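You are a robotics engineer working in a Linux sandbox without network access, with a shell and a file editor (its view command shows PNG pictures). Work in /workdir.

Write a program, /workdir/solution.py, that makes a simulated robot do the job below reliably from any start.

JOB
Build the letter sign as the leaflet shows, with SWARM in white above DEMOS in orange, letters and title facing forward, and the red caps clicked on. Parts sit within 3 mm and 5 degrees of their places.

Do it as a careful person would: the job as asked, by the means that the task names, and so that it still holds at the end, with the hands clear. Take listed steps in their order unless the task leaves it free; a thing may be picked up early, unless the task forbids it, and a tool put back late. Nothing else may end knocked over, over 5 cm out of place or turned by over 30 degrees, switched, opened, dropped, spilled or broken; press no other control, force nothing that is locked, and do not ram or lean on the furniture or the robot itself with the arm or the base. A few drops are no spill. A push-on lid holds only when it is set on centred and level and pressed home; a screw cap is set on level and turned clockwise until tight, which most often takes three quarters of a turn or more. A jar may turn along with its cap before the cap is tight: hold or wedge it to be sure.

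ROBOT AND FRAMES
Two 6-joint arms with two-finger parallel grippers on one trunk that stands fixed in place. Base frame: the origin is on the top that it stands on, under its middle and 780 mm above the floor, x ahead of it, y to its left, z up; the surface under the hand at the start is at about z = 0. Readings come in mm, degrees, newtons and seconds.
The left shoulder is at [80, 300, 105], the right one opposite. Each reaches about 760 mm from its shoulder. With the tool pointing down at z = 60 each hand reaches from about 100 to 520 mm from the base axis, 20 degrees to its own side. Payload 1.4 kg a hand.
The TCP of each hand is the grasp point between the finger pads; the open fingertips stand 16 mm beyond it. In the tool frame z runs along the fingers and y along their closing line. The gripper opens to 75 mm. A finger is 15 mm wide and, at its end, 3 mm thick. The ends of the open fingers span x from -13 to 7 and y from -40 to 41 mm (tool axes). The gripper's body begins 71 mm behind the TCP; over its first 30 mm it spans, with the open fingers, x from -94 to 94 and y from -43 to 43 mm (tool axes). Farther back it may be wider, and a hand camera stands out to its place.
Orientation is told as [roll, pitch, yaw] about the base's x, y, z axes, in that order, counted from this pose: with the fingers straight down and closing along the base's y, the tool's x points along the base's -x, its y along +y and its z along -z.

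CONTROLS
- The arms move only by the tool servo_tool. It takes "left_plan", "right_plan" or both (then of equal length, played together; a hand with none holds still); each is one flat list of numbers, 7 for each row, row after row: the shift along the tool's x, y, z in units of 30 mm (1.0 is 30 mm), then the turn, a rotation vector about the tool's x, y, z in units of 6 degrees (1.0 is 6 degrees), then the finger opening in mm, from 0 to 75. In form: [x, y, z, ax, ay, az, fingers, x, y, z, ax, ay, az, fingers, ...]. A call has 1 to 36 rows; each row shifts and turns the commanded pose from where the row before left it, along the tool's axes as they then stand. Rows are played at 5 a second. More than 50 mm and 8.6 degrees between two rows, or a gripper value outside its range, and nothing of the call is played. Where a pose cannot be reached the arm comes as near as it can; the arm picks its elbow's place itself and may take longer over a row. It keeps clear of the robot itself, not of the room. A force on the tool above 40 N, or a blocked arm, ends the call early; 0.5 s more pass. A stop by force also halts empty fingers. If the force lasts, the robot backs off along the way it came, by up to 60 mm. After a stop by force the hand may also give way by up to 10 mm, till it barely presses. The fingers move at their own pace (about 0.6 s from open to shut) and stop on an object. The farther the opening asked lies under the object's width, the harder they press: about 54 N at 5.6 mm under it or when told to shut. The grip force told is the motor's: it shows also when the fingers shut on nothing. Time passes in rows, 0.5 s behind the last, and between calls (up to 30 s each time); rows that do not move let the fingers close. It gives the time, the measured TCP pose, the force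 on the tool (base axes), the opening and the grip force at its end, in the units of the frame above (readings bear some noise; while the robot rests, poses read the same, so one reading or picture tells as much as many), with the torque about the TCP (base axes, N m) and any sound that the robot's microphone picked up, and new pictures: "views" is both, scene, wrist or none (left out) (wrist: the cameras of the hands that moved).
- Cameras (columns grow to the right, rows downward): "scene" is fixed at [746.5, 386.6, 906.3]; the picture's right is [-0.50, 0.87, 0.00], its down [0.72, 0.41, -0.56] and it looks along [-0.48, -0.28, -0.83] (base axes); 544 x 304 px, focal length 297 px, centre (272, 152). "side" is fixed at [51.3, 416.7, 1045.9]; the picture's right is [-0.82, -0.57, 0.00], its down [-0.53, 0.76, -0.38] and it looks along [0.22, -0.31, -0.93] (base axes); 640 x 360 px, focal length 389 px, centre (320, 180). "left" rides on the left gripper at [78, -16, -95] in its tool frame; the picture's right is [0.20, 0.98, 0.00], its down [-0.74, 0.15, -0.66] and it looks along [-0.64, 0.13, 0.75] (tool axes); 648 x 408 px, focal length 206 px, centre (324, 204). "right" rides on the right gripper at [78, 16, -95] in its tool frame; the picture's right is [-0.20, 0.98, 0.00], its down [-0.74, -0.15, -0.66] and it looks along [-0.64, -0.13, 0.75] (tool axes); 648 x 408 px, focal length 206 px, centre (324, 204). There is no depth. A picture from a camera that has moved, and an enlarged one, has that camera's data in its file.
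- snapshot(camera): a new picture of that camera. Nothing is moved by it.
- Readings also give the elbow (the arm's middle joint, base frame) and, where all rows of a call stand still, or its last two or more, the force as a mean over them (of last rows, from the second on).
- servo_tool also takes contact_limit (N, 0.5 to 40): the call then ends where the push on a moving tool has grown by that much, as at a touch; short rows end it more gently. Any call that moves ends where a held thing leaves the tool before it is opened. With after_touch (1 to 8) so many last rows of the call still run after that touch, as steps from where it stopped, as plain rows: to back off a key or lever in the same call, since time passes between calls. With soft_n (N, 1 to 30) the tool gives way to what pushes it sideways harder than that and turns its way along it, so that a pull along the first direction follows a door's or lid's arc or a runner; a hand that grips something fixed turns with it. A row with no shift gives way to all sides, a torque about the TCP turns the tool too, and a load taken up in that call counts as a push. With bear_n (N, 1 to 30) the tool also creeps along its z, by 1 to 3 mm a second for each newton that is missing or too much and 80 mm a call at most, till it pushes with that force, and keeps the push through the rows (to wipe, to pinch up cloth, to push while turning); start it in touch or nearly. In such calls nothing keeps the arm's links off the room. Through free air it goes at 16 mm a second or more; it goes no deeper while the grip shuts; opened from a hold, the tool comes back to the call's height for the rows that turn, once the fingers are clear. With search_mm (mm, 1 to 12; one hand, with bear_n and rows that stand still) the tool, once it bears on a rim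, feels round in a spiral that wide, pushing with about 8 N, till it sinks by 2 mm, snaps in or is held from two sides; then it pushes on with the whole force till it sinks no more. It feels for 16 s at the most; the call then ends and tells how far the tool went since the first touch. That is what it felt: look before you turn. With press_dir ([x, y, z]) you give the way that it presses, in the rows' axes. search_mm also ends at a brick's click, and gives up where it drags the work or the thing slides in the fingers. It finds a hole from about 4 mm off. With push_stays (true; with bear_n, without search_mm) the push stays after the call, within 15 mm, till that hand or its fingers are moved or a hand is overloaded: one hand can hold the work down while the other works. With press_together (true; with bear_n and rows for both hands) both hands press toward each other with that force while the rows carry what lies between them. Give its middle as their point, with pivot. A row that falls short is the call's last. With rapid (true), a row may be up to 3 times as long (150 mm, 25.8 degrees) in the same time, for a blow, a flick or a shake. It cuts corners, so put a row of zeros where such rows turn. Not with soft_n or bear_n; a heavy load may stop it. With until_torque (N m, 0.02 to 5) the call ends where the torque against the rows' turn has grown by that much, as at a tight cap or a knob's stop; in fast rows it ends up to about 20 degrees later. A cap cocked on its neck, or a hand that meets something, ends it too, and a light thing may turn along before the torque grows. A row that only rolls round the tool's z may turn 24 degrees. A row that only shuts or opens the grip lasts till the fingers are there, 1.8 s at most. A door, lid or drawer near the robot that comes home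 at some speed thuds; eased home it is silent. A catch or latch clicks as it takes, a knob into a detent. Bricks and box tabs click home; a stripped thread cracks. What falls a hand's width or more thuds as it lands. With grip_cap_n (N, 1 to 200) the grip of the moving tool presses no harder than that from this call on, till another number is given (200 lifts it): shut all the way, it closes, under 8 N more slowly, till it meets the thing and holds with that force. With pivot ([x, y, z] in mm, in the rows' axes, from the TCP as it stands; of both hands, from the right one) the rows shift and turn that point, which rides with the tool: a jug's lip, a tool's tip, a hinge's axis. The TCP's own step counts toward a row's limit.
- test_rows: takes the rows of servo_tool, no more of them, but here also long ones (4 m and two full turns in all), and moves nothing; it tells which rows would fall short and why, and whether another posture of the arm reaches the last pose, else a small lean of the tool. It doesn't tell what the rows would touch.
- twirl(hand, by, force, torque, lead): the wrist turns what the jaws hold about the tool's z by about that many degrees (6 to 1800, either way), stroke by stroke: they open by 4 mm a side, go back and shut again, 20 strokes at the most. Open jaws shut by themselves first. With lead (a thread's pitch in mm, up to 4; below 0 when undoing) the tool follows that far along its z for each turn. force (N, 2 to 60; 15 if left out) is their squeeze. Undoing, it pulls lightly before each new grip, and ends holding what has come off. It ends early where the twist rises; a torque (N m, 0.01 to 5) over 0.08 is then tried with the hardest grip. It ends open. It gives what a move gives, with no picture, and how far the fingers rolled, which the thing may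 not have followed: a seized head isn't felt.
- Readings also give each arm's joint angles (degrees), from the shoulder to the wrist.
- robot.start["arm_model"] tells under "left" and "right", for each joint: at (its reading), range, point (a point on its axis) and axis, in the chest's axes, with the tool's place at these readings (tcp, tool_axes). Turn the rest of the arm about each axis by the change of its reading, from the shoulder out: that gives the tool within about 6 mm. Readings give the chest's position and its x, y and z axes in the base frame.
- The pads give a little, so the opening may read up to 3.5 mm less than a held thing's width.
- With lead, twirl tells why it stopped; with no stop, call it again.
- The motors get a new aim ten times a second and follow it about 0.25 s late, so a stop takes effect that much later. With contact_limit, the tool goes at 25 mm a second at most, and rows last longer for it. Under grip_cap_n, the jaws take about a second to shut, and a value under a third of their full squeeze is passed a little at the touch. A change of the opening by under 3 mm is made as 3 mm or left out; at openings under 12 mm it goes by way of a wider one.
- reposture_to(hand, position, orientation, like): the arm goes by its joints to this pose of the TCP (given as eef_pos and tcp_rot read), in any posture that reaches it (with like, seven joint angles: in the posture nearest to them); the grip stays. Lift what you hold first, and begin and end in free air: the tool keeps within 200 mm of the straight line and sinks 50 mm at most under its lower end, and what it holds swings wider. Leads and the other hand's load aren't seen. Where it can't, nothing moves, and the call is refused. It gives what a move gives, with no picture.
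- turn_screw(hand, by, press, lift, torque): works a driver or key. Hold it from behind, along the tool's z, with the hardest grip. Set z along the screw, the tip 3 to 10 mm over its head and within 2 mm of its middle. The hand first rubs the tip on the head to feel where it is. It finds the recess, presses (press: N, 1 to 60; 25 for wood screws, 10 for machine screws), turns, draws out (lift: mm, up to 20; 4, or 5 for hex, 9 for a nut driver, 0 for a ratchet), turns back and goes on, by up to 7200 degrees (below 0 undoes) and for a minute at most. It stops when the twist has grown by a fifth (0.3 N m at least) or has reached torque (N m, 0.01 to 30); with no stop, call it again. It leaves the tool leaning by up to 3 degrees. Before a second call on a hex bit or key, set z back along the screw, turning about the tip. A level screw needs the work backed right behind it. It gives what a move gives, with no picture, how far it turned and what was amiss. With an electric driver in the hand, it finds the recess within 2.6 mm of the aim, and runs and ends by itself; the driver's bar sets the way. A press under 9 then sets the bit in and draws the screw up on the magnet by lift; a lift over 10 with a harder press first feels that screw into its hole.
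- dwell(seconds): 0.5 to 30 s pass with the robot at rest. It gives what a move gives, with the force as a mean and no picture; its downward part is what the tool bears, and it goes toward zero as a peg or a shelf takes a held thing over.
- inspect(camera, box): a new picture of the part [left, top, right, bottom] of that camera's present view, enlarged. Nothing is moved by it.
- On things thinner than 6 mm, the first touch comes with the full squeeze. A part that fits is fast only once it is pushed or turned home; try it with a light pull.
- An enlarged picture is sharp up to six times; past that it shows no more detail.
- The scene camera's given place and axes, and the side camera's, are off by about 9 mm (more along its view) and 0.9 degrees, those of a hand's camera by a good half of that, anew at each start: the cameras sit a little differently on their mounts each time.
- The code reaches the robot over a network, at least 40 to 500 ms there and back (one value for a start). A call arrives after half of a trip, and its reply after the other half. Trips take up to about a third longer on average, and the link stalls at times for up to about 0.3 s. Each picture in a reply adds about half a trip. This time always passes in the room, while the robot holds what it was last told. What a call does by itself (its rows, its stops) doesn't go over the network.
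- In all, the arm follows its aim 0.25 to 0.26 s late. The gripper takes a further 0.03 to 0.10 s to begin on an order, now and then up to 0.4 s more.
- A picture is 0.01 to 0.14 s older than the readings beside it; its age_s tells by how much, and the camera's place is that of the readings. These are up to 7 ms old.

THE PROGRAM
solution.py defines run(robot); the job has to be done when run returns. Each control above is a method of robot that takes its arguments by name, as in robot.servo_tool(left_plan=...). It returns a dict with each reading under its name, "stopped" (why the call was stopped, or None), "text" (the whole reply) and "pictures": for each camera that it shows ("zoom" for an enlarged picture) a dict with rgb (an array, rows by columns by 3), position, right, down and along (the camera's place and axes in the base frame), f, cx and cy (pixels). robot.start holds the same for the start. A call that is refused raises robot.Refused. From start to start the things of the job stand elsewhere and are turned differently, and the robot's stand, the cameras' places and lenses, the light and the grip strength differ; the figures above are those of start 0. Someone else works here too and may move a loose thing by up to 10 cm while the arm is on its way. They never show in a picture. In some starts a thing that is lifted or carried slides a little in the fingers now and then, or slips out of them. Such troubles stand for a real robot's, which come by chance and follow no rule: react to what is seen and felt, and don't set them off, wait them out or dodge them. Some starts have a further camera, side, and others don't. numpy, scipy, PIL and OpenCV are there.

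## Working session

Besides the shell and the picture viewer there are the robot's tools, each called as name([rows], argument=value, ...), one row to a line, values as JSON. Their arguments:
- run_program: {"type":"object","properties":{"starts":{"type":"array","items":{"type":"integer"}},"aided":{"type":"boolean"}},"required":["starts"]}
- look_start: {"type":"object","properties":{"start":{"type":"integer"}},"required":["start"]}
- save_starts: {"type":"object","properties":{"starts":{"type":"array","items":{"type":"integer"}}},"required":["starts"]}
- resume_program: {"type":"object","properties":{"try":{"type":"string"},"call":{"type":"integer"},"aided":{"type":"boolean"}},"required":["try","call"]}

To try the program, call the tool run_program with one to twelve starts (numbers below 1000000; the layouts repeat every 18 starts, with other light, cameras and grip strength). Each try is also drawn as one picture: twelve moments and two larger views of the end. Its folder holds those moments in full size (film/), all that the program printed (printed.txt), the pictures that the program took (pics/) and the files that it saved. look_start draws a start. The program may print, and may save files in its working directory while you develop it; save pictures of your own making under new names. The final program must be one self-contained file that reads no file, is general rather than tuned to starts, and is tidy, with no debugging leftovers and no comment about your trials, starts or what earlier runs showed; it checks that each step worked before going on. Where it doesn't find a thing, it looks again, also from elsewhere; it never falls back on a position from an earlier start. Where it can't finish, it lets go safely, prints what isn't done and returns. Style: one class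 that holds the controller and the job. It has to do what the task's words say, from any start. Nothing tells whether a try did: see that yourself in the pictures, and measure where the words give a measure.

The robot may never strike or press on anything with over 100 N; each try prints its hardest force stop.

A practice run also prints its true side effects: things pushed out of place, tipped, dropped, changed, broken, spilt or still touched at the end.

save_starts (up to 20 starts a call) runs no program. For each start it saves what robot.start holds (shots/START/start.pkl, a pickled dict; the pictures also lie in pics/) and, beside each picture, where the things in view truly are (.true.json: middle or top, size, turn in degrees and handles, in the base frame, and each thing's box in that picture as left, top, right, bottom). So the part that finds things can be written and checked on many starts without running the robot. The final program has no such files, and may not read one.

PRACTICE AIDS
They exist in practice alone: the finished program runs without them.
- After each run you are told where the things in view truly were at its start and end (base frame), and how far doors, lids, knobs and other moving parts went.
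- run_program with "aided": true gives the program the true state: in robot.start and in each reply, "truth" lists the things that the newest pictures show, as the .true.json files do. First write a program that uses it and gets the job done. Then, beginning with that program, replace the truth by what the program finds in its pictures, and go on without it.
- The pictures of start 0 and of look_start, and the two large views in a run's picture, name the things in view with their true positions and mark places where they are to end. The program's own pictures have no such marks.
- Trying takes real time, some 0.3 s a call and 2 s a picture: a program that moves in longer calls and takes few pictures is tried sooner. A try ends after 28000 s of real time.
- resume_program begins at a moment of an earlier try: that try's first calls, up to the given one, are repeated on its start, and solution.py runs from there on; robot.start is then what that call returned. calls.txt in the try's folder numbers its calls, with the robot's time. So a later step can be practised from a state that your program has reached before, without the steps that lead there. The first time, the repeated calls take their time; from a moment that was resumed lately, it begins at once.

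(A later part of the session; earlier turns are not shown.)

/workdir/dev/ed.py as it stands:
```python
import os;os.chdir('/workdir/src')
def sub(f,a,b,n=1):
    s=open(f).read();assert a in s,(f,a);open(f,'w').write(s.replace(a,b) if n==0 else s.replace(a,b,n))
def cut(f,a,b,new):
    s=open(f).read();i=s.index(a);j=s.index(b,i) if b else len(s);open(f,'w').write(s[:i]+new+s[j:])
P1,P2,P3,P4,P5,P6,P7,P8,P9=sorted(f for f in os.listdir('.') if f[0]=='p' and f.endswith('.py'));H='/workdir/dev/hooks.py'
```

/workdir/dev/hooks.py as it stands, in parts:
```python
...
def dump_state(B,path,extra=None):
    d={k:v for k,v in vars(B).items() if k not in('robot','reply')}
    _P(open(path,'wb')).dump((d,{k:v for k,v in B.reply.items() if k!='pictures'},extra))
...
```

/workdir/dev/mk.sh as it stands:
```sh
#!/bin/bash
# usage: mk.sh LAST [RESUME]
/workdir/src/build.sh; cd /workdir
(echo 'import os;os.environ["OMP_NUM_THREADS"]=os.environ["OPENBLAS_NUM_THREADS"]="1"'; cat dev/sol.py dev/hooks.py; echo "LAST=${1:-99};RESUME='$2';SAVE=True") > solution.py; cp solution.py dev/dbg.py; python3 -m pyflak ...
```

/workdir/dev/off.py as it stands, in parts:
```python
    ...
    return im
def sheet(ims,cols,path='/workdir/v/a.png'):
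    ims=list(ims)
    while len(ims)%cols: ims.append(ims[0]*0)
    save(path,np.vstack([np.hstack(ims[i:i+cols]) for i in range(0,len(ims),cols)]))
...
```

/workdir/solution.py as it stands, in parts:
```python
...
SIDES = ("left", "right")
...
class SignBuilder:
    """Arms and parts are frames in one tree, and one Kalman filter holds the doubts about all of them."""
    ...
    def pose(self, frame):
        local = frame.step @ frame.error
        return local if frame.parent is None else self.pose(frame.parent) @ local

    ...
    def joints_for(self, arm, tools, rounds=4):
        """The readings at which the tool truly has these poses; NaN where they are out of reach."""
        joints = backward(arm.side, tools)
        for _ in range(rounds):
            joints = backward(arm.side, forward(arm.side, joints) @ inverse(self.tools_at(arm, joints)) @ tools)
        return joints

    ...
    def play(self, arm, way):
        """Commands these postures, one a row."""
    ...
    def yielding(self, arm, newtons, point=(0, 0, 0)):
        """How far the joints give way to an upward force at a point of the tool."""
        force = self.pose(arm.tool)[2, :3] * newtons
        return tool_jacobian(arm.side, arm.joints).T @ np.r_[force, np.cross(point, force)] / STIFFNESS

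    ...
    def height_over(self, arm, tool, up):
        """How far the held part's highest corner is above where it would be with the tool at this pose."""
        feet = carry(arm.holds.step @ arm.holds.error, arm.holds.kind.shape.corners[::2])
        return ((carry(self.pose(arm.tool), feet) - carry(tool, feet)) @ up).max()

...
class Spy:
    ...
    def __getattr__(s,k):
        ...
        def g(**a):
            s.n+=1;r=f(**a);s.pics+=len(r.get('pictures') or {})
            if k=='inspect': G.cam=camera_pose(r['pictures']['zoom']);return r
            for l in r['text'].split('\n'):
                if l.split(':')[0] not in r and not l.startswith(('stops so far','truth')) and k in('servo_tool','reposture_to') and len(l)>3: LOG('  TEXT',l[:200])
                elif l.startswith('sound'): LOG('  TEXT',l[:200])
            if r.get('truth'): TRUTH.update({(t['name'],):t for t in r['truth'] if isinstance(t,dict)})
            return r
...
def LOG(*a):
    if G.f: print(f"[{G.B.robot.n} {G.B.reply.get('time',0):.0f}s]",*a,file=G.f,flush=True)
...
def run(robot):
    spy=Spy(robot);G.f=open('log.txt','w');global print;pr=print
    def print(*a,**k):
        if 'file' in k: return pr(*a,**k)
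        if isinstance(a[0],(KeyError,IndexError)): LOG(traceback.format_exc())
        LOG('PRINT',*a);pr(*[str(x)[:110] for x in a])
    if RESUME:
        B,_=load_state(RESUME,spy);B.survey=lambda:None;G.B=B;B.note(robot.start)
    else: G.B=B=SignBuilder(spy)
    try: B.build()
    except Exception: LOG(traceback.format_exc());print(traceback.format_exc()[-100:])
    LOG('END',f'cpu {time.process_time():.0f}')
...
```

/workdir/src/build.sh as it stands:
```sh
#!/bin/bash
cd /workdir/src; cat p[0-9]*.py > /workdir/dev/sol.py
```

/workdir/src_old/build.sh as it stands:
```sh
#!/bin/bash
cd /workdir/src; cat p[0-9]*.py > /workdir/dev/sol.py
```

```bash
cd /workdir; L=runs/017_start7/log.txt; grep -n "SEAT" $L; n=$(grep -n "SEAT 6" $L | cut -d: -f1); sed -n "$n,$((n+62))p" $L | cut -c1-190; grep -h TEXT runs/017*/log.txt | cut -d']' -f2 | cut -c1-120| sort | uniq -c | sort -rn | head
```

```text
60:[115 132s] SEAT 1 title cpu 30
182:[243 305s] SEAT 2 left riser cpu 41
229:[284 356s] SEAT 3 right riser cpu 44
260:[309 387s] SEAT 4 upper rail cpu 44
299:[340 417s] SEAT 5 lower rail cpu 46
331:[365 440s] SEAT 6 lower left cap cpu 47
[365 440s] SEAT 6 lower left cap cpu 47
[365 440s] GRASP lower left cap cap@[430 318  15] yaw0 tilt0 left cost 1.4 w18.0 lean 0 at [ 0.  0. 24.]
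[366 445s]  travel left [  3  36 -16 -17  -2  13] [429 319  53] err [ 0.   0.2 -0.1  0.4 -0.  -0.5]
[367 445s]  see#184 f206 cap 0.77 d [-0.5  0.4  0.7  0.1  0.1  0. ] tool [-0.4 -0.5  0.8  0.1 -0.   0. ] board94 oD45 oS59 cap79 cap73 cap77 wW70 wM72
[368 445s]  see#185 f481 cap 0.73 d [-0.  -0.  -0.1  0.1 -0.2  0. ] tool [ 0. -0. -0.  0.  0.  0.] board51 oS70 cap73 cap67 cap63 wM80
[368 445s]  miss 1.08
[369 447s]  glide [  0.9  -0.4 -22.7] err [-0.4  0.5 -1.6] [-0.   0.2  0.1] q [ 0.1  0.2  0.1 -0.1 -0.  -0.2] F [0.4, 0.7, 1.0]
[371 449s]  fingers 0 -> 16.6 52.7
[372 450s]  glide [ 0.  0. 16.] err [-0.9 -0.  -1.8] [-0.1  0.4 -0. ] q [0.  0.2 0.1 0.  0.  0. ] F [0.8, 0.4, -0.4]
[372 450s] PLACE lower left cap [265. 254.  38.] tilt 0 lean 0
[373 457s]  travel left [-25 -12  35 -20  -2 -93] [267 253  89] err [ 0.   0.4 -0.6  0.3 -0.1  0.2]
[374 457s]  see#186 f206 cap 0.66 d [ 0.8  0.4 -1.2 -0.2  2.  -0. ] tool [ 0.9 -0.1  0.8  0.  -0.1  0. ] rail66 rail74 board96 base72 oD64 wR65 riser61
[375 457s]  see#187 f442 cap 0.69 d [ 0.3  0.2 -0.5 -0.1  0.9  0. ] tool [ 0.  -0.1  0.  -0.1  0.   0. ] rail62 rail78 base71 wR78 riser71
[376 458s]  glide [-0.4  2.2 -7. ] err [0.5 0.8 0.8] [0.1 0.2 0.1] q [ 0.1  0.1 -0.2  0.2  0.2 -0.2] F [0.5, -0.6, 0.7]
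[377 458s]  see#188 f444 cap 0.60 d [ 0.1  0.1 -0.2 -0.1  0.4  0. ] tool [-0.3  0.1  0.1 -0.1 -0.   0.1] rail67 rail79 base67 wR82 riser73
[378 460s]  glide [-0.4 -0.2 -3.9] err [0.5 0.2 1.4] [ 0.   0.2 -0. ] q [-0.1  0.  -0.3  0.3  0.2  0.1] F [-0.4, -0.4, 1.2]
[379 460s]  see#189 f440 cap 0.64 d [ 0.1  0.  -0.1 -0.   0.2  0. ] tool [-0.1 -0.1 -0.  -0.   0.   0. ] rail68 rail79 base66 wR80 riser73
[379 460s]  miss 0.55
[380 462s]  glide [ -0.5  -0.  -19.3] err [ 1.7  0.2 11. ] [-0.1  0.5  0. ] q [-0.1 -0.4 -2.2  2.4  0.4  0.1] F [0.3, 0.4, 11.5]
[380 462s]  height 9.52
[380 462s]  height 9.52
[385 468s]  pressed False [1.7 0.4 9.4]
[386 470s]  glide [-1.5 -0.4 16.6] err [-0.4 -0.8  0.2] [0.1 0.1 0.2] q [-0.3  0.  -0.   0.1  0.1  0.1] F [-0.6, -1.1, -0.3]
[387 470s]  see#190 f206 cap 0.51 d [ 0.1  0.1 -0.1 -0.   0.1 -0. ] tool [ 0.5 -0.   0.1 -0.   0.   0.1] rail64 rail76 board97 base70 oD65 wR53 riser61
[388 470s]  see#191 f448 cap 0.67 d [ 0.1  0.1 -0.2 -0.1  0.1  0. ] tool [ 0.  -0.1 -0.  -0.  -0.   0. ] rail66 rail77 base69 wR81 riser75
[389 471s]  glide [ 0.3  0.6 -5.9] err [ 1.4 -2.   1.4] [-0.3  0.1  0.2] q [-0.4  0.1 -0.4 -0.   0.   0.2] F [0.2, -1.2, 0.6]
[390 471s]  see#192 f445 cap 0.60 d [ 0.1  0.  -0.1 -0.1  0.1 -0. ] tool [-0.   0.1  0.3 -0.  -0.  -0. ] rail67 rail79 base66 wR90 riser74
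[391 472s]  glide [-1.4  2.3 -4.4] err [0.2 0.1 1.1] [ 0.   0.1 -0.1] q [ 0.   0.  -0.3  0.2  0.1  0.1] F [0.0, 0.5, 0.2]
[392 472s]  see#193 f443 cap 0.66 d [ 0.   0.  -0.  -0.   0.1 -0. ] tool [-0.2 -0.1  0.1 -0.   0.   0. ] rail68 rail78 base65 wR81 riser73
[392 472s]  miss 0.19
[393 474s]  glide [ -0.2   0.1 -19. ] err [ 0.2 -0.8  9.5] [-0.4 -0.  -0.1] q [-0.1 -0.7 -1.6  2.  -0.1  0.3] F [-0.8, -1.3, 8.3]
[393 474s]  height 8.03
[393 474s]  height 8.03
[398 481s]  pressed False [-0.8 -1.4 -2.2]
[399 483s]  glide [ 0.9  1.4 28.2] err [ -2.   -2.9 -14.6] [ 0.7 -1.2  0.4] q [-0.1  1.1  2.3 -2.5 -1.1 -0.4] F [0.6, -2.8, -11.8]
[400 483s]  see#194 f206 cap 0.54 d [-0.  0. -0.  0.  0. -0.] tool [ 0.3 -0.1  0.2  0.  -0.1  0. ] rail20 rail20 board95 base55 oD36 wR40 riser37
[401 483s]  see#195 f436 cap 0.64 d [-0.1 -0.   0.1  0.   0.  -0. ] tool [-0.1 -0.  -0.   0.   0.  -0. ] rail32 rail9 base63 wR49 riser55
[402 484s]  glide [ 2.5 -1.5 11.3] err [ -6.1  -0.4 -10.8] [ 1.2 -1.1  0.2] q [ 0.   0.4  2.1 -1.2 -0.9 -0.3] F [-0.8, 1.2, -9.9]
[403 484s]  see#196 f434 cap 0.68 d [-0.1 -0.   0.1  0.   0.  -0. ] tool [ 0.   0.3  0.1 -0.  -0.   0. ] rail23 rail10 base25 wR85 riser19
[404 486s]  glide [5.8 0.4 7.3] err [-5.8 -0.4 -7.3] [ 1.1 -1.   0.2] q [ 0.   0.2  1.4 -0.4 -0.9 -0.3] F [0.3, -1.2, -9.2]
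[405 486s]  see#197 f434 cap 0.69 d [-0.1 -0.   0.1  0.   0.   0. ] tool [-0.  0. -0. -0.  0. -0.] rail26 rail11 base26 wR87 riser20
[405 486s]  miss 6.42
[406 487s]  glide [5.7 0.4 5.7] err [-5.6 -0.5 -6.1] [ 1.  -1.   0.1] q [ 0.   0.2  1.2 -0.2 -0.9 -0.2] F [0.0, 0.2, -8.9]
[407 487s]  see#198 f434 cap 0.69 d [-0.6 -0.2  0.1 -0.1  1.  -0. ] tool [ 0.  -0.1 -0.  -0.   0.  -0. ] rail15 rail13 base26 wR89 riser20
[407 487s]  miss 5.90
[408 488s]  glide [5.6 0.2 7.9] err [ -5.5   0.7 -10.8] [ 1.6 -0.7  0.1] q [ 0.1  0.8  1.8 -0.9 -0.6 -0.3] F [-1.1, 1.7, -10.8]
[409 488s]  see#199 f431 cap 0.60 d [-0. -0.  0.  0.  0. -0.] tool [ 0.   0.1  0.1  0.   0.  -0. ] rail21 rail13 base55 wR93 riser18
[409 488s]  miss 6.28
[410 490s]  glide [ 5.3 -1.4  9. ] err [-5.7  1.3 -9. ] [ 1.6 -0.7 -0.1] q [ 0.1  0.7  1.5 -0.5 -0.5 -0.2] F [-0.3, 1.2, -10.3]
[411 490s]  see#200 f431 cap 0.65 d [-0.  -0.   0.   0.1 -0.2  0. ] tool [ 0.1  0.2  0.1 -0.  -0.   0. ] rail18 rail12 base55 wR92 riser20
[412 491s]  glide [ 5.3 -1.4 -7.2] err [-6.4  1.7 -2.4] [ 1.4 -0.7 -0.1] q [ 0.2  0.1  0.4  1.  -0.5 -0.2] F [-0.4, 1.5, -1.7]
[412 491s]  height -3.54
[412 491s]  height -3.54
[417 498s]  pressed False [-7.5  1.8 -4.4]
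[418 500s]  glide [ 7.6 -1.9 30.4] err [ -5.6   0.7 -13.7] [ 1.5 -0.6 -0.1] q [-0.   0.7  2.5 -1.7 -0.5 -0. ] F [0.4, -1.0, -11.2]
[419 500s]  see#201 f206 cap 0.58 d [-0.   0.  -0.1  0.   0.1  0. ] tool [-0.3  0.2  0.3 -0.  -0.1  0.1] rail16 rail5 board91 base59 oD49 wR38 riser27
[420 500s]  see#202 f434 cap 0.62 d [-0.2 -0.   0.1  0.1  0.1 -0. ] tool [-0.   0.1  0.  -0.  -0.  -0. ] rail22 rail8 base64 wR85 riser35
[421 502s]  glide [ 2.4 -3.4 11.3] err [ -6.    1.5 -10.5] [ 1.6 -0.8 -0.5] q [ 0.2  0.6  1.8 -0.8 -0.7  0.2] F [0.6, 3.1, -9.4]
[422 502s]  see#203 f432 cap 0.75 d [-0.1 -0.   0.  -0.  -0.1  0. ] tool [ 0.3 -0.   0.1 -0.  -0.   0. ] rail19 rail14 base9 wR83 riser2
[423 503s]  glide [ 5.9 -1.7  7. ] err [-5.4  1.4 -6.7] [ 1.4 -0.7 -0.3] q [ 0.2  0.4  1.2 -0.1 -0.5  0.1] F [0.2, 1.9, -9.7]
[424 503s]  see#204 f432 cap 0.71 d [-0. -0.  0.  0. -0.  0.] tool [-0.  -0.1 -0.  -0.  -0.  -0. ] rail15 rail11 base7 wR69 riser2
[424 503s]  miss 6.37
[425 504s]  glide [ 5.5 -1.5  5.1] err [-5.5  1.3 -5.6] [ 1.3 -0.7 -0.3] q [ 0.1  0.2  1.   0.  -0.6  0. ] F [1.7, 1.5, -8.5]
```

```bash
cd /workdir; cat > dev/mo.py <<'E'
import sys,cv2,numpy as np,glob
# mo.py rundir cols scale names...
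d=glob.glob(f'/workdir/runs/{sys.argv[1]}*')[0];cols=int(sys.argv[2]);sc=float(sys.argv[3]);ims=[]
for n in sys.argv[4:]:
    im=cv2.imread(f'{d}/o{int(n):03d}.jpg') if n.isdigit() else cv2.imread(glob.glob(f'{d}/{n}')[0])
    if im is None: im=np.zeros((408,648,3),'u1')
    im=cv2.resize(im,(int(648*sc),int(408*sc)),interpolation=cv2.INTER_AREA);cv2.putText(im,n[-14:],(4,14),0,.5,(0,0,255),1);ims.append(im)
while len(ims)%cols: ims.append(ims[0]*0)
cv2.imwrite('/workdir/v/a.png',np.vstack([np.hstack(ims[i:i+cols]) for i in range(0,len(ims),cols)]))
E
python3 dev/mo.py 017_start7 2 1 185 189 193 195; sed -n '378,400p' runs/017_start7/calls.txt | cut -c1-200
```

```text
378 459.5 s servo_tool
379 459.6 s inspect
380 461.5 s servo_tool
381 462.8 s servo_tool
382 464.2 s servo_tool
383 465.6 s servo_tool
384 466.9 s servo_tool
385 468.3 s servo_tool
386 469.7 s servo_tool
387 469.8 s inspect
388 469.9 s inspect
389 471.0 s servo_tool
390 471.1 s inspect
391 472.1 s servo_tool
392 472.2 s inspect
393 474.1 s servo_tool
394 475.5 s servo_tool
395 476.8 s servo_tool
396 478.2 s servo_tool
397 479.6 s servo_tool
398 481.1 s servo_tool
399 482.9 s servo_tool
400 483.0 s inspect
```

View /workdir/v/a.png

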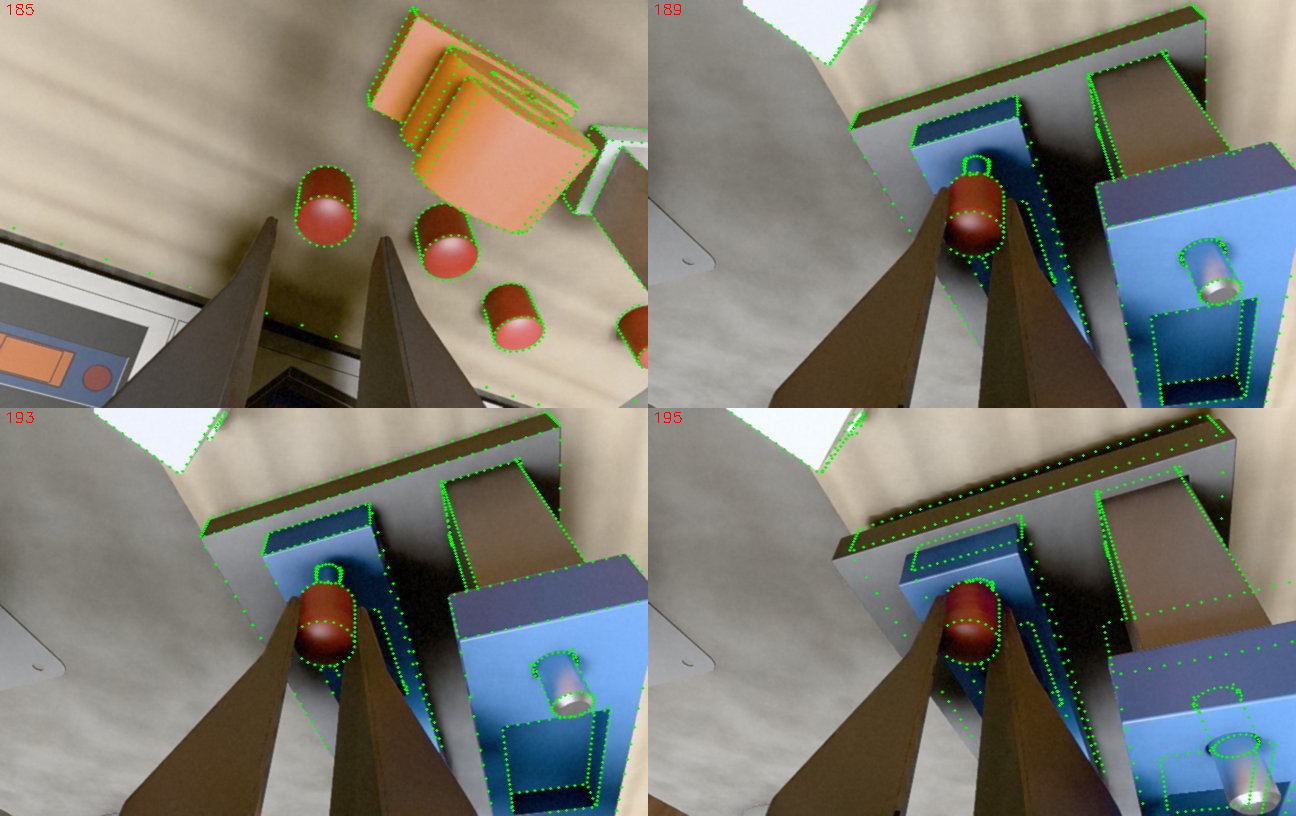

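```bash
cd /workdir/dev; python3 - <<'E'
from ed import *
sub(H,"""        LOG('PRINT',*a);pr(*[str(x)[:110] for x in a])
""","""        LOG('PRINT',*a);G.k+=1
        if G.k<=6 or a[0].__class__ is str and a[0].startswith(('Not','The')): pr(*[str(x)[:70] for x in a])
        if G.k==int(globals().get('MAXFAIL',8)) or os.path.exists('/workdir/dev/STOP'): raise KeyboardInterrupt
""")
sub(H,"""    except Exception: LOG(""","""    except KeyboardInterrupt: LOG('ABORT')
    except Exception: LOG(""")
sub(H,"""            if r.get('truth')""","""            if globals().get('VERBOSE'): LOG('  RAW',[l for l in r['text'].split('\\n') if not l.startswith(('right_','chest','left_joint','left_elbow','truth'))])
            if r.get('truth')""")
E
cat > x2.py <<'E'

def press_home(self, arm, tool, up):
    global VERBOSE
    joints = self.joints_for(arm, tool)
    for newtons in (4, 8, 12, 16, 20, 25, 30):
        VERBOSE=newtons>=30
        self.play(arm, np.linspace(arm.command, joints + self.yielding(arm, -newtons), 4)[1:])
        LOG(newtons,(self.pose(arm.tool)-tool)[:3,3].round(1),self.reply[arm.side+'_force'],sorted(set(self.reply)-set(KEYS)),[l for l in self.reply['text'].split('\n') if l.split(':')[0] not in KEYS])
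    VERBOSE=False
    self.play(arm, np.linspace(arm.command, joints, 5)[1:])
    LOG('released',(self.pose(arm.tool)-tool)[:3,3].round(1),self.reply[arm.side+'_force'])
    return self.height_over(arm,tool,up)<2.5
KEYS=[s+k for s in SIDES for k in ('_eef_pos','_tcp_rot','_force','_moment','_opening','_finger_force','_joint angles','_elbow')]+['time','chest position','chest axes','stopped','text','pictures']
SignBuilder.press_home=press_home
MAXFAIL=2
E
./mk.sh 9 /workdir/runs/017_start7/state6.pkl; cat x2.py >> ../solution.py; cd ..; python3 -c "import solution"
```

```text
(no output)
```

resume_program(try="017_start7", call=365, aided=true)

```text
start 7: the program ran to its end; ended at 441 s after 0 calls; force stops 0; side effects: none; picture: runs/018_start7/film.png
truly, at the start (base frame, mm): sign base middle [281.0, 82.0, 28.0], turned -90.0 degrees; title block middle [440.0, -204.0, 20.0], turned 7.0 degrees; letter rail middle [394.0, 82.0, 14.0], turned -90.0 degrees; letter rail middle [463.0, 82.0, 14.0], turned -90.0 degrees; square riser middle [457.0, -168.0, 55.0], turned -90.0 degrees; square riser middle [457.0, -243.0, 55.0], turned -90.0 degrees; sign letter s middle [367.0, -159.0, 32.0], turned -163.0 degrees; sign letter w middle [317.0, 412.0, 32.0], turned -90.0 degrees; sign letter a middle [309.0, -237.0, 32.0], turned 145.0 degrees; sign letter r middle [253.0, 313.0, 32.0], turned 32.0 degrees; sign letter m middle [375.0, 393.0, 32.0], turned -68.0 degrees; sign letter d middle [317.0, 327.0, 32.0], turned -90.0 degrees; sign letter e middle [232.0, -242.0, 32.0], turned 116.0 degrees; sign letter m middle [226.0, 377.0, 32.0], turned 35.0 degrees; sign letter o middle [390.0, -254.0, 32.0], turned 167.0 degrees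; sign letter s middle [382.0, 327.0, 32.0], turned -90.0 degrees
truly, at the end (base frame, mm): sign base middle [281.0, 82.0, 28.0], turned -90.0 degrees; title block middle [231.0, 82.0, 26.0], turned -90.0 degrees; letter rail middle [319.0, 82.0, 90.0], turned -90.0 degrees; letter rail middle [263.0, 81.0, 30.0], turned -90.0 degrees; square riser middle [319.0, -79.0, 61.0], turned 90.0 degrees; square riser middle [319.0, 243.0, 61.0], turned -180.0 degrees; sign letter s middle [367.0, -159.0, 32.0], turned -163.0 degrees; sign letter w middle [317.0, 412.0, 32.0], turned -90.0 degrees; sign letter a middle [309.0, -237.0, 32.0], turned 145.0 degrees; sign letter r middle [253.0, 313.0, 32.0], turned 32.0 degrees; sign letter m middle [375.0, 393.0, 32.0], turned -68.0 degrees; sign letter d middle [317.0, 327.0, 32.0], turned -90.0 degrees; sign letter e middle [232.0, -242.0, 32.0], turned 116.0 degrees; sign letter m middle [226.0, 377.0, 32.0], turned 35.0 degrees; sign letter o middle [390.0, -254.0, 32.0], turned 167.0 degrees; sign letter s middle [382.0, 327.0, 32.0], turned -90.0 degrees
^^^^^^^^^^^^^^^^^^^^^^^^^^^^^^^^^^^^
AttributeError: Can't get local o
```

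```bash
cd /workdir/dev; sed -i "s/if k not in('robot','reply')}/if k not in('robot','reply','survey')}/" hooks.py; ./mk.sh 9 /workdir/runs/017_start7/state6.pkl; cat x2.py >> ../solution.py; cd ..; python3 -c "import solution"
```

```text
(no output)
```

resume_program(try="017_start7", call=365, aided=true)

```text
start 7: the program ran to its end; ended at 603 s after 149 calls; force stops 0; side effects: none; picture: runs/019_start7/film.png
truly, at the start (base frame, mm): sign base middle [281.0, 82.0, 28.0], turned -90.0 degrees; title block middle [440.0, -204.0, 20.0], turned 7.0 degrees; letter rail middle [394.0, 82.0, 14.0], turned -90.0 degrees; letter rail middle [463.0, 82.0, 14.0], turned -90.0 degrees; square riser middle [457.0, -168.0, 55.0], turned -90.0 degrees; square riser middle [457.0, -243.0, 55.0], turned -90.0 degrees; sign letter s middle [367.0, -159.0, 32.0], turned -163.0 degrees; sign letter w middle [317.0, 412.0, 32.0], turned -90.0 degrees; sign letter a middle [309.0, -237.0, 32.0], turned 145.0 degrees; sign letter r middle [253.0, 313.0, 32.0], turned 32.0 degrees; sign letter m middle [375.0, 393.0, 32.0], turned -68.0 degrees; sign letter d middle [317.0, 327.0, 32.0], turned -90.0 degrees; sign letter e middle [232.0, -242.0, 32.0], turned 116.0 degrees; sign letter m middle [226.0, 377.0, 32.0], turned 35.0 degrees; sign letter o middle [390.0, -254.0, 32.0], turned 167.0 degrees; sign letter s middle [382.0, 327.0, 32.0], turned -90.0 degrees
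truly, at the end (base frame, mm): sign base middle [281.0, 82.0, 28.0], turned -90.0 degrees; title block middle [231.0, 82.0, 26.0], turned -90.0 degrees; letter rail middle [319.0, 82.0, 90.0], turned -90.0 degrees; letter rail middle [263.0, 81.0, 30.0], turned -90.0 degrees; square riser middle [319.0, -79.0, 61.0], turned 90.0 degrees; square riser middle [319.0, 243.0, 61.0], turned 180.0 degrees; sign letter s middle [367.0, -159.0, 32.0], turned -163.0 degrees; sign letter w middle [317.0, 412.0, 32.0], turned -90.0 degrees; sign letter a middle [309.0, -237.0, 32.0], turned 145.0 degrees; sign letter r middle [253.0, 313.0, 32.0], turned 32.0 degrees; sign letter m middle [375.0, 393.0, 32.0], turned -68.0 degrees; sign letter d middle [317.0, 327.0, 32.0], turned -90.0 degrees; sign letter e middle [232.0, -242.0, 32.0], turned 116.0 degrees; sign letter m middle [226.0, 377.0, 32.0], turned 35.0 degrees; sign letter o middle [390.0, -254.0, 32.0], turned 167.0 degrees; sign letter s middle [382.0, 327.0, 32.0], turned -90.0 degrees
upper right cap: the upper right cap does not sit right
upper right cap: no grasp on the cap leads to its seat
```

```bash
cd /workdir; grep -v "see#\|travel" runs/019_start7/log.txt | cut -c1-420 | head -120
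```

```text
[0 440s] SEAT 6 lower left cap cpu 1
[0 440s] GRASP lower left cap cap@[430 318  15] yaw0 tilt0 left cost 1.4 w18.0 lean 0 at [ 0.  0. 24.]
[3 446s]  miss 4.76
[4 447s]  glide [ 4.3 -1.5 -3.6] err [-0.   0.6 -2.8] [0.  0.3 0.1] q [ 0.1  0.3  0.1 -0.2 -0.1 -0.2] F [0.6, -0.1, 0.4]
[5 447s]  miss 0.60
[6 448s]  glide [ -0.2  -0.6 -16. ] err [ 0.2  0.7 -1.1] [-0.1  0.2  0.1] q [ 0.   0.3 -0.2  0.1  0.1 -0.1] F [0.4, 0.8, 0.5]
[8 450s]  fingers 0 -> 16.6 51.8
[9 452s]  glide [ 0.  0. 16.] err [-0.3  0.  -0.4] [-0.1  0.2 -0. ] q [ 0.   0.2 -0.2  0.2  0.   0. ] F [-0.5, -0.3, -1.0]
[9 452s] PLACE lower left cap [265. 254.  38.] tilt 0 lean 0
[13 458s]  glide [ 1.1 -0.5 -1. ] err [ 2.1 -0.   2.6] [ 0.5 -0.1  0.2] q [-0.1 -0.1 -0.5  0.1  0.1 -0.2] F [1.0, 0.1, -0.2]
[15 459s]  glide [-2.5  0.1 -6.2] err [1.1 0.  1.2] [0.1 0.  0.1] q [ 0.   0.1 -0.4  0.1 -0.  -0.2] F [-0.7, 1.0, 0.8]
[16 459s]  miss 1.14
[17 460s]  glide [-1.  -0.2 -2.6] err [0.2 0.2 1.8] [0.  0.1 0.1] q [ 0.1 -0.1 -0.4  0.4 -0.1 -0.2] F [0.6, 0.0, 0.7]
[18 460s]  miss 0.47
[19 462s]  glide [ -0.2  -0.4 -18.2] err [-0.9  0.9  1.7] [ 0.2 -0.   0. ] q [ 0.2 -0.5  0.   0.3  0.1 -0.2] F [-0.8, 0.0, 0.7]
[19 462s]  height 0.22
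[19 462s]  height 0.22
[20 463s] 4 [-0.8  1.3 -0.2] [-0.2, 1.0, 3.3] ["left joints allow a turn about the tool's z of", 'truth'] ["left joints allow a turn about the tool's z of: [230.0, -20.0]"]
[21 464s] 8 [-0.6  1.6 -0.5] [-0.9, 0.1, 7.1] ["left joints allow a turn about the tool's z of", 'truth'] ["left joints allow a turn about the tool's z of: [230.0, -20.0]"]
[22 466s] 12 [-0.8  1.8 -0.7] [0.0, 0.3, 10.3] ["left joints allow a turn about the tool's z of", 'truth'] ["left joints allow a turn about the tool's z of: [230.0, -20.0]"]
[23 467s] 16 [-1.   2.5 -1.7] [0.8, -0.4, 13.6] ['heard', "left joints allow a turn about the tool's z of", 'truth'] ["left joints allow a turn about the tool's z of: [230.0, -20.0]", 'heard: snap']
[24 468s] 20 [-1.   2.4 -2.2] [-0.3, 1.6, 18.1] ["left joints allow a turn about the tool's z of", 'truth'] ["left joints allow a turn about the tool's z of: [230.0, -20.0]"]
[25 469s] 25 [-2.1  2.6 -4.3] [0.6, 2.7, 21.9] ["left joints allow a turn about the tool's z of", 'truth'] ["left joints allow a turn about the tool's z of: [230.0, -20.0]"]
[26 469s]   RAW ['time: 470.3', 'left_eef_pos: [260.7, 246.8, 54.1]', 'left_tcp_rot: [4.3, 1.6, 91.5]', 'left_force: [-1.4, -0.5, 24.4]', 'left_moment: [-0.09, -0.09, 0.02]', 'left_opening: 16.6', 'left_finger_force: 52.2', "left joints allow a turn about the tool's z of: [230.0, -20.0]"]
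[26 470s] 30 [-3.2  2.9 -5.4] [-1.4, -0.5, 24.4] ["left joints allow a turn about the tool's z of", 'truth'] ["left joints allow a turn about the tool's z of: [230.0, -20.0]"]
[27 472s] released [-0.5  0.9 -1.2] [-0.5, 0.4, -1.1]
[27 472s]  height -1.09
[30 474s]  fingers 24.0 -> 23.6 0.1
[31 476s]  glide [ 0.1  0.  27. ] err [-0.2 -0.2 -2.2] [0.2 0.  0. ] q [-0.  -0.1  0.6 -0.7 -0.   0. ] F [-0.1, 0.2, -1.1]
[32 476s]   CREEP 0.77
[32 476s] VERIFY lower left cap [-0.2 -0.1 -0.  -0.   0.4 -0. ] ok
[32 476s] SEAT 7 upper left cap cpu 2
[32 476s] GRASP upper left cap cap@[427 458  15] yaw-0 tilt0 left cost 2.0 w18.0 lean 6 at [-1.  1. 22.]
[34 481s]   CREEP 0.73
[35 481s]   CREEP 0.73
[35 481s]  miss 2.57
[36 482s]  glide [-2.  -1.2 -3.9] err [ 1.4  0.8 -0.7] [-0.2 -0.2 -0.2] q [ 0.1  0.2 -0.2 -0.3 -0.   0.2] F [2.3, 0.9, 0.5]
[37 482s]  miss 1.73
[38 484s]  glide [  0.6  -1.9 -22.5] err [-1.   1.3  1.5] [-0.1 -0.  -0.2] q [ 0.2 -0.2 -0.   0.2  0.  -0. ] F [0.2, -0.2, 0.0]
[39 485s]  glide [ 1.  -1.3 -1.5] err [ 0.  -0.3 -1.1] [0.2 0.2 0. ] q [-0.   0.3 -0.2  0.2  0.   0. ] F [-1.1, 0.3, 0.7]
[41 487s]  fingers 0 -> 16.8 51.9
[42 488s]  glide [ 0.  0. 16.] err [ 0.5  0.2 -1.3] [ 0.1  0.1 -0. ] q [ 0.   0.3 -0.2  0.  -0.  -0. ] F [0.0, 0.4, -0.6]
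[42 488s] PLACE upper left cap [321. 254. 101.] tilt 0 lean 6
[46 493s]  glide [-0.8  3.2 -8.5] err [ 0.4 -2.1 -0.2] [-0.  -0.   0.3] q [-0.4  0.1 -0.1 -0.1  0.1  0.2] F [0.8, 0.3, 1.3]
[48 494s]  glide [-0.9  1.7 -3.5] err [-0.  -0.6  0.5] [ 0.1  0.  -0.1] q [-0.  -0.  -0.1  0.1 -0.1  0.2] F [0.1, -0.8, 0.4]
[49 494s]  miss 1.00
[50 495s]  glide [-0.1  1.  -1.9] err [-0.7 -0.7 -0.3] [ 0.1  0.  -0.1] q [-0.1 -0.2  0.2 -0.1 -0.1  0.1] F [0.6, -0.3, 0.9]
[51 495s]   CREEP 0.86
[51 495s]  miss 0.86
[52 497s]  glide [  0.4   0.6 -14.3] err [-0.3 -0.5  8.5] [ 0.3 -0.8 -0.1] q [-0.  -0.8 -1.1  1.1 -0.2  0.1] F [0.9, 0.2, 7.3]
[52 497s]  height 7.27
[52 497s]  height 7.27
[53 498s] 4 [-0.1 -0.5  7.3] [-0.3, -0.6, 8.8] ["left joints allow a turn about the tool's z of", 'truth'] ["left joints allow a turn about the tool's z of: [140.0, -110.0]"]
[54 499s] 8 [-0.  -0.5  7.1] [-0.5, -0.3, 12.0] ["left joints allow a turn about the tool's z of", 'truth'] ["left joints allow a turn about the tool's z of: [140.0, -110.0]"]
[55 500s] 12 [-0.2 -0.4  6.9] [-0.4, 0.0, 16.6] ["left joints allow a turn about the tool's z of", 'truth'] ["left joints allow a turn about the tool's z of: [140.0, -110.0]"]
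[56 502s] 16 [-0.5 -0.2  6.6] [0.2, 1.0, 18.6] ["left joints allow a turn about the tool's z of", 'truth'] ["left joints allow a turn about the tool's z of: [140.0, -110.0]"]
[57 503s] 20 [-1.2  0.1  6. ] [0.0, 0.9, 23.6] ["left joints allow a turn about the tool's z of", 'truth'] ["left joints allow a turn about the tool's z of: [140.0, -110.0]"]
[58 504s] 25 [-2.2  0.4  2.8] [-0.4, 0.7, 25.9] ["left joints allow a turn about the tool's z of", 'truth'] ["left joints allow a turn about the tool's z of: [140.0, -110.0]"]
[59 504s]   RAW ['time: 505.0', 'left_eef_pos: [313.7, 243.9, 120.8]', 'left_tcp_rot: [-1.8, -4.7, 1.0]', 'left_force: [0.1, 0.4, 32.1]', 'left_moment: [0.08, -0.18, 0.01]', 'left_opening: 16.8', 'left_finger_force: 51.9', "left joints allow a turn about the tool's z of: [140.0, -110.0]"]
[59 505s] 30 [-2.1  0.5  2.3] [0.1, 0.4, 32.1] ["left joints allow a turn about the tool's z of", 'truth'] ["left joints allow a turn about the tool's z of: [140.0, -110.0]"]
[60 506s] released [-1.1 -0.3  7.3] [0.1, -0.6, 4.3]
[60 506s]  height 7.41
[61 508s]  glide [ 1.2  0.3 16.7] err [-1.5  0.2 -1.3] [-0.1  0.2  0.1] q [-0.1 -0.2  0.5 -0.1  0.1 -0. ] F [-0.8, -0.2, -0.7]
[64 509s]  glide [ 2.4 -0.2 -4.4] err [ 0.2  0.5 -0.5] [-0.  -0.1 -0.1] q [ 0.1 -0.1  0.2 -0.2  0.   0. ] F [0.1, 0.1, 0.7]
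[66 510s]  glide [-0.7 -0.3 -3.3] err [-0.2  0.5 -0.6] [ 0.   0.1 -0. ] q [ 0.1  0.   0.1 -0.1 -0.  -0.1] F [-0.2, -0.4, 0.1]
[67 510s]  miss 0.47
[68 512s]  glide [  0.   -0.5 -15.3] err [1.4 0.3 1.9] [ 0.1 -0.4 -0.1] q [ 0.1 -0.1 -0.3  0.  -0.1 -0.1] F [0.3, 0.3, 0.8]
[68 512s]  height 0.58
[68 512s]  height 0.58
[69 513s] 4 [ 0.8  0.4 -1.9] [0.4, 0.3, 0.5] ["left joints allow a turn about the tool's z of", 'truth'] ["left joints allow a turn about the tool's z of: [140.0, -110.0]"]
[70 514s] 8 [ 0.9  0.6 -3. ] [-0.2, -1.1, 5.4] ["left joints allow a turn about the tool's z of", 'truth'] ["left joints allow a turn about the tool's z of: [140.0, -110.0]"]
[71 516s] 12 [ 0.7  0.8 -3.3] [-0.8, 0.6, 7.1] ["left joints allow a turn about the tool's z of", 'truth'] ["left joints allow a turn about the tool's z of: [140.0, -110.0]"]
[72 517s] 16 [ 0.6  0.8 -3.5] [1.0, -0.2, 12.4] ["left joints allow a turn about the tool's z of", 'truth'] ["left joints allow a turn about the tool's z of: [140.0, -110.0]"]
[73 518s] 20 [ 0.6  0.8 -4. ] [1.3, -0.2, 16.4] ["left joints allow a turn about the tool's z of", 'truth'] ["left joints allow a turn about the tool's z of: [140.0, -110.0]"]
[74 519s] 25 [ 0.6  0.7 -4.9] [0.7, 0.7, 21.1] ['heard', "left joints allow a turn about the tool's z of", 'truth'] ["left joints allow a turn about the tool's z of: [140.0, -110.0]", 'heard: snap']
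[75 519s]   RAW ['time: 520.2', 'left_eef_pos: [315.6, 244.2, 112.0]', 'left_tcp_rot: [-1.5, -3.6, 1.0]', 'left_force: [1.8, -0.5, 24.0]', 'left_moment: [0.07, 0.02, 0.02]', 'left_opening: 16.8', 'left_finger_force: 51.7', "left joints allow a turn about the tool's z of: [130.0, -110.0]"]
[75 520s] 30 [-0.7  0.8 -6.9] [1.8, -0.5, 24.0] ["left joints allow a turn about the tool's z of", 'truth'] ["left joints allow a turn about the tool's z of: [130.0, -110.0]"]
[76 522s] released [-0.9  0.7 -3.8] [0.4, -0.6, -0.4]
[76 522s]  height -3.67
[79 524s]  fingers 24.0 -> 23.8 0.1
[80 526s]  glide [-4.4 -0.  30.7] err [-0.  -0.2  0. ] [0.  0.2 0. ] q [-0.   0.2 -0.2  0.2 -0.1 -0. ] F [0.1, -0.1, -1.0]
[81 526s] VERIFY upper left cap [-0.   0.8 -2.5  3.2  0.3  1.8] ok
[81 526s] SEAT 8 lower right cap cpu 4
[81 526s] GRASP lower right cap cap@[425 360  15] yaw-3 tilt0 left cost 2.3 w18.0 lean 6 at [ 0.  1. 24.]
[83 530s]   CREEP 0.93
[84 530s]   CREEP 1.06
[84 530s]  miss 1.74
[85 532s]  glide [ -2.3  -3.7 -28.5] err [0.6 0.1 0.1] [-0.1 -0.1  0.3] q [-0.1  0.2 -0.4  0.2  0.2 -0.2] F [-0.2, 0.0, -0.4]
[87 534s]  fingers 0 -> 16.6 51.7
[88 535s]  glide [ 0.  0. 16.] err [-0.5 -0.1 -1.2] [-0.  0. -0.] q [ 0.  -0.   0.4 -0.3  0.   0. ] F [-0.8, 0.4, -0.5]
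[88 535s] PLACE lower right cap [267. -67.  37.] tilt 0 lean 6
[91 545s]   CREEP 0.72
[92 545s]   CREEP 0.72
[93 546s]  glide [ 1.3 -0.4 -3.6] err [-1.7 -0.2 -0.3] [ 0.2 -0.   0. ] q [-0.2  0.2 -0.2  0.3 -0.   0.2] F [-2.0, 3.5, -1.1]
[95 547s]  glide [ 1.6  0.3 -3.3] err [ 0.4 -1.9  3.6] [-0.5  0.1 -0. ] q [-0.1 -0.  -0.8  0.3  0.   0.1] F [0.9, -1.3, 0.4]
[96 547s]  miss 2.17
[97 548s]  glide [-0.5  1.9 -5.1] err [-0.1 -0.4 -1. ] [-0.1 -0.1 -0. ] q [ 0.  -0.   0.3 -0.4 -0.1 -0. ] F [0.5, -1.4, 0.5]
[98 548s]  miss 0.46
[99 550s]  glide [  0.1   0.4 -15.6] err [0.7 0.1 5.1] [-0.4  0.2 -0.1] q [ 0.  -0.4 -0.4  0.5  0.1  0. ] F [-0.5, -0.1, 1.7]
[99 550s]  height 3.66
[99 550s]  height 3.66
[100 551s] 4 [ 0.2  0.7 -0.2] [0.0, -1.0, 2.5] ["left joints allow a turn about the tool's z of", 'truth'] ["left joints allow a turn about the tool's z of: [20.0, -220.0]"]
[101 552s] 8 [-0.2  0.8 -1. ] [-0.8, 2.5, 7.3] ["left joints allow a turn about the tool's z of", 'truth'] ["left joints allow a turn about the tool's z of: [20.0, -220.0]"]
[102 554s] 12 [-0.6  0.5 -1.6] [-0.7, -0.1, 9.7] ["left joints allow a turn about the tool's z of", 'truth'] ["left joints allow a turn about the tool's z of: [20.0, -220.0]"]
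[103 555s] 16 [-0.9  0.4 -2.3] [0.4, -0.5, 13.3] ["left joints allow a turn about the tool's z of", 'truth'] ["left joints allow a turn about the tool's z of: [20.0, -220.0]"]
[104 556s] 20 [-2.   0.1 -3.8] [-1.2, -0.1, 18.5] ['heard', "left joints allow a turn about the tool's z of", 'truth'] ["left joints allow a turn about the tool's z of: [20.0, -220.0]", 'heard: snap']
[105 557s] 25 [-2.   0.1 -4.9] [-0.3, 1.0, 22.7] ["left joints allow a turn about the tool's z of", 'truth'] ["left joints allow a turn about the tool's z of: [20.0, -220.0]"]
[106 557s]   RAW ['time: 558.1', 'left_eef_pos: [263.8, -60.9, 49.3]', 'left_tcp_rot: [-5.7, 2.9, -164.3]', 'left_force: [-0.1, 0.2, 25.4]', 'left_moment: [-0.12, -0.23, -0.01]', 'left_opening: 16.6', 'left_finger_force: 52.0', "left joints allow a turn about the tool's z of: [20.0, -220.0]"]
[106 558s] 30 [-2.7  1.6 -8.4] [-0.1, 0.2, 25.4] ["left joints allow a turn about the tool's z of", 'truth'] ["left joints allow a turn about the tool's z of: [20.0, -220.0]"]
[107 560s] released [-1.5 -0.3 -1.6] [-0.9, 2.2, -2.2]
[107 560s]  height -1.57
[110 562s]  fingers 24.0 -> 23.6 0.0
[111 564s]  glide [-2.4 -1.3 26.9] err [ 0.7  0.7 -1.1] [ 0.2 -0.   0.1] q [ 0.1  0.   0.2 -0.1 -0.  -0.2] F [-0.2, -0.4, -0.3]
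[112 564s]   CREEP 0.72
[112 564s] VERIFY lower right cap [ 0.3  0.  -0.  -0.1 -0.2 -0. ] ok
[112 564s] SEAT 9 upper right cap cpu 5
[112 564s] GRASP upper right cap cap@[443 402  15] yaw-3 tilt0 left cost 5.7 w18.0 lean 18 at [-1.  4. 23.]
[115 568s]  miss 2.90
[116 570s]  glide [-2.6 -0.8 -4. ] err [ 1.6  0.2 -0.6] [-0.1  0.  -0.3] q [-0.   0.3 -0.4 -0.1  0.   0.4] F [0.1, -0.3, -0.2]
[117 570s]   CREEP 0.87
```

```bash
cd /workdir; grep "see#" runs/019_start7/log.txt | cut -c1-170 | sed -n '14,26p;36,50p'; grep -v "see#\|travel\|CREEP" runs/019_start7/log.txt | sed 's/\["left joints allow[^]]*\]//; s/"left joints allow[^]]*\]"//' | cut -c1-150 | tail -28
```

```text
[45 491s]  see#14 f438 cap 0.69 d [ 0.2  0.  -0.3  0.7  0.8  0. ] tool [ 0.  -0.1 -0.1 -0.   0.   0. ] rail82 board45 base82 oD70 oS65 cap78 cap57 wR81 wW63 wM72 riser66
[47 493s]  see#15 f434 cap 0.72 d [ 0.1  0.  -0.1  0.2  0.3 -0. ] tool [-0.3  0.3 -0.2  0.   0.  -0.2] rail80 board66 base81 oD71 oS63 cap78 wW60 wM70 riser61
[49 494s]  see#16 f434 cap 0.78 d [ 0.1 -0.  -0.1  0.1  0.2 -0. ] tool [ 0.  -0.4  0.  -0.  -0.   0.1] rail78 board97 base85 oD71 oS63 cap77 wW61 wM72 riser55
[51 495s]  see#17 f432 cap 0.77 d [ 0.  -0.  -0.1  0.   0.1 -0. ] tool [-0.2  0.1 -0.1 -0.  -0.   0. ] rail77 board68 base86 oD71 oS64 cap78 wW60 wM72 riser55
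[62 508s]  see#18 f206 cap 0.68 d [-0.   0.   0.1 -0.1 -0.1 -0. ] tool [ 0.5  0.1  0.4 -0.   0.   0.1] rail82 rail78 board73 base77 oM73 oD67 oS48 cap87 cap74 cap47 wR60 
[63 508s]  see#19 f440 cap 0.69 d [ 0. -0. -0. -0.  0. -0.] tool [ 0.  -0.1 -0.  -0.   0.   0. ] rail81 board51 base86 oD71 oS64 cap78 cap51 wW63 wM72 riser70
[65 509s]  see#20 f436 cap 0.69 d [ 0.  -0.  -0.   0.   0.1 -0. ] tool [-0.5 -0.2 -0.2  0.  -0.1  0. ] rail81 board97 base79 oD35 oS64 cap74 wW61 wM71 riser62
[67 510s]  see#21 f434 cap 0.79 d [ 0. -0. -0. -0.  0. -0.] tool [-0.  -0.1  0.1  0.  -0.  -0. ] rail78 board97 base85 oD73 oS64 cap79 wW62 wM73 riser68
[81 526s]  see#22 f493 cap 0.80 d [-0.5  1.1 -2.8  3.3  0.3  1.9] tool [ 0.2 -0.4 -0.3 -0.   0.1  0. ] rail84 board98 base82 oD72 oS64 cap76 cap68 wR81 wW45 wM73 riser53
[83 530s]  see#23 f206 cap 0.71 d [-0.9  0.3  0.5 -0.   0.1 -0.2] tool [-0.1 -0.8  0.6  0.1 -0.   0.1] board73 oM70 oD73 oS58 cap72 wR64 wW74 wM71
[84 530s]  see#24 f492 cap 0.83 d [ 0.2 -0.   0.1  0.1 -0.1  0.2] tool [ 0.   0.   0.2 -0.   0.   0. ] oD88 oS73 cap71 wW70 wM78
[91 545s]  see#25 f206 cap 0.78 d [-0.3  0.4 -1.2 -1.3  1.  -0. ] tool [ 0.3 -0.6  0.8  0.   0.  -0. ] rail70 rail63 board82 base50 oE66 oO55 wA58 riser68 wS59 title84
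[92 545s]  see#26 f443 cap 0.80 d [-0.   0.2 -0.3  0.9  0.1 -0. ] tool [ 0.1 -0.1 -0.1  0.  -0.   0. ] rail69 rail74 base57 oE74 wA76 riser83 wS78
[127 582s]  see#36 f435 cap 0.66 d [ 0.1 -0.1 -0.1  0.2  0.   0. ] tool [-0.1  0.3 -0.  -0.1  0.  -0. ] rail80 board86 base62 oE37 oO63 wA64 riser69 wS61
[129 583s]  see#37 f435 cap 0.67 d [ 0.   0.  -0.   0.2  0.   0. ] tool [-0.1 -0.  -0.1 -0.1 -0.  -0. ] rail80 board85 base62 oE68 oO64 wA64 riser65 wS63
[143 598s]  see#38 f491 cap 0.73 d [ 1.2  1.2 -3.4 -1.4  0.8 -0.1] tool [ 0.3 -0.3  0.  -0.1  0.2  0.1] rail85 board91 base80 oO63 wA64 riser63 wS58
[120 573s]  fingers 0 -> 16.4 51.5
[121 574s]  glide [ 0.  0. 16.] err [-1.  -0.3  0.6] [-0.1 -0.   0. ] q [ 0.  -0.4  0.4 -0.2 -0.  -0. ] F [0.7, -0.5, -0.3]
[121 574s] PLACE upper right cap [324. -67. 100.] tilt 0 lean 18
[122 579s]  REJOIN [-0.2 -0.1  2.1 -1.3  0.5  0.2]
[126 582s]  glide [ -0.8   1.5 -10.3] err [0.3 0.2 0.1] [-0.  -0.3 -0. ] q [ 0.  -0.5  0.9 -0.7  0.1  0. ] F [2.1, -2.3, 1.1]
[128 583s]  glide [-0.7 -0.2 -3.5] err [-0.9 -0.  -0.4] [0.3 0.1 0.1] q [ 0.  -0.1  0.2 -0.1 -0.3 -0.1] F [1.1, -1.6, 0.3]
[129 583s]  miss 0.89
[130 584s]  glide [  0.7   0.1 -15.7] err [ 0.5 -0.3  0.1] [ 0.  -0.1  0.1] q [ 0.   0.1 -0.1 -0.  -0.  -0.1] F [1.3, -1.5, 0.1]
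[130 584s]  height -1.34
[130 584s]  height -1.34
[131 586s] 4 [ 0.1  0.2 -2.9] [0.5, 0.0, 3.2]  []
[132 587s] 8 [ 0.3  0.1 -2.9] [-0.4, 1.4, 4.5]  []
[133 588s] 12 [ 0.4  0.2 -3.6] [-0.9, 0.2, 9.3]  []
[134 589s] 16 [ 0.2  0.5 -4.1] [0.9, -0.8, 13.8]  []
[135 590s] 20 [-0.1  1.1 -5.8] [-2.2, 1.3, 16.9] ['heard', "left joints allow a turn about the tool's z of", 'truth'] ", 'heard: snap']
[136 592s] 25 [-0.6  1.8 -7.5] [1.2, -0.1, 21.7]  []
[137 592s]   RAW ['time: 592.7', 'left_eef_pos: [317.4, -61.8, 108.1]', 'left_tcp_rot: [-1.5, -13.0, -44.3]', 'left_force: [-0.4, 1.1, 25.2]', 'left_m
[137 593s] 30 [ -1.1   2.5 -10.9] [-0.4, 1.1, 25.2]  []
[138 594s] released [ 0.3 -0.9 -3.2] [1.1, -0.2, -1.3]
[138 594s]  height -3.20
[141 597s]  fingers 24.0 -> 24.4 0.1
[142 598s]  glide [-6.9  6.8 29.4] err [ 1.1  0.2 -1.7] [0.  0.1 0.1] q [ 0.1  0.1  0.2 -0.3 -0.1 -0.2] F [0.2, -0.5, -0.1]
[143 598s] VERIFY upper right cap [ 1.1  0.7 -3.6 -1.5  1.  -0.2] BAD
[143 598s] PRINT upper right cap: the upper right cap does not sit right
[149 603s] IDENT cap@[323 -67 107] yaw-90 tilt4 -> cap@[323 -67  15] yaw-89 tilt0 [40, 42] cap 39/0.87 cap -inf/0.00 cap -inf/0.00
[149 603s] PRINT upper right cap: no grasp on the cap leads to its seat
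[149 603s] ABORT
[149 603s] END cpu 7
```

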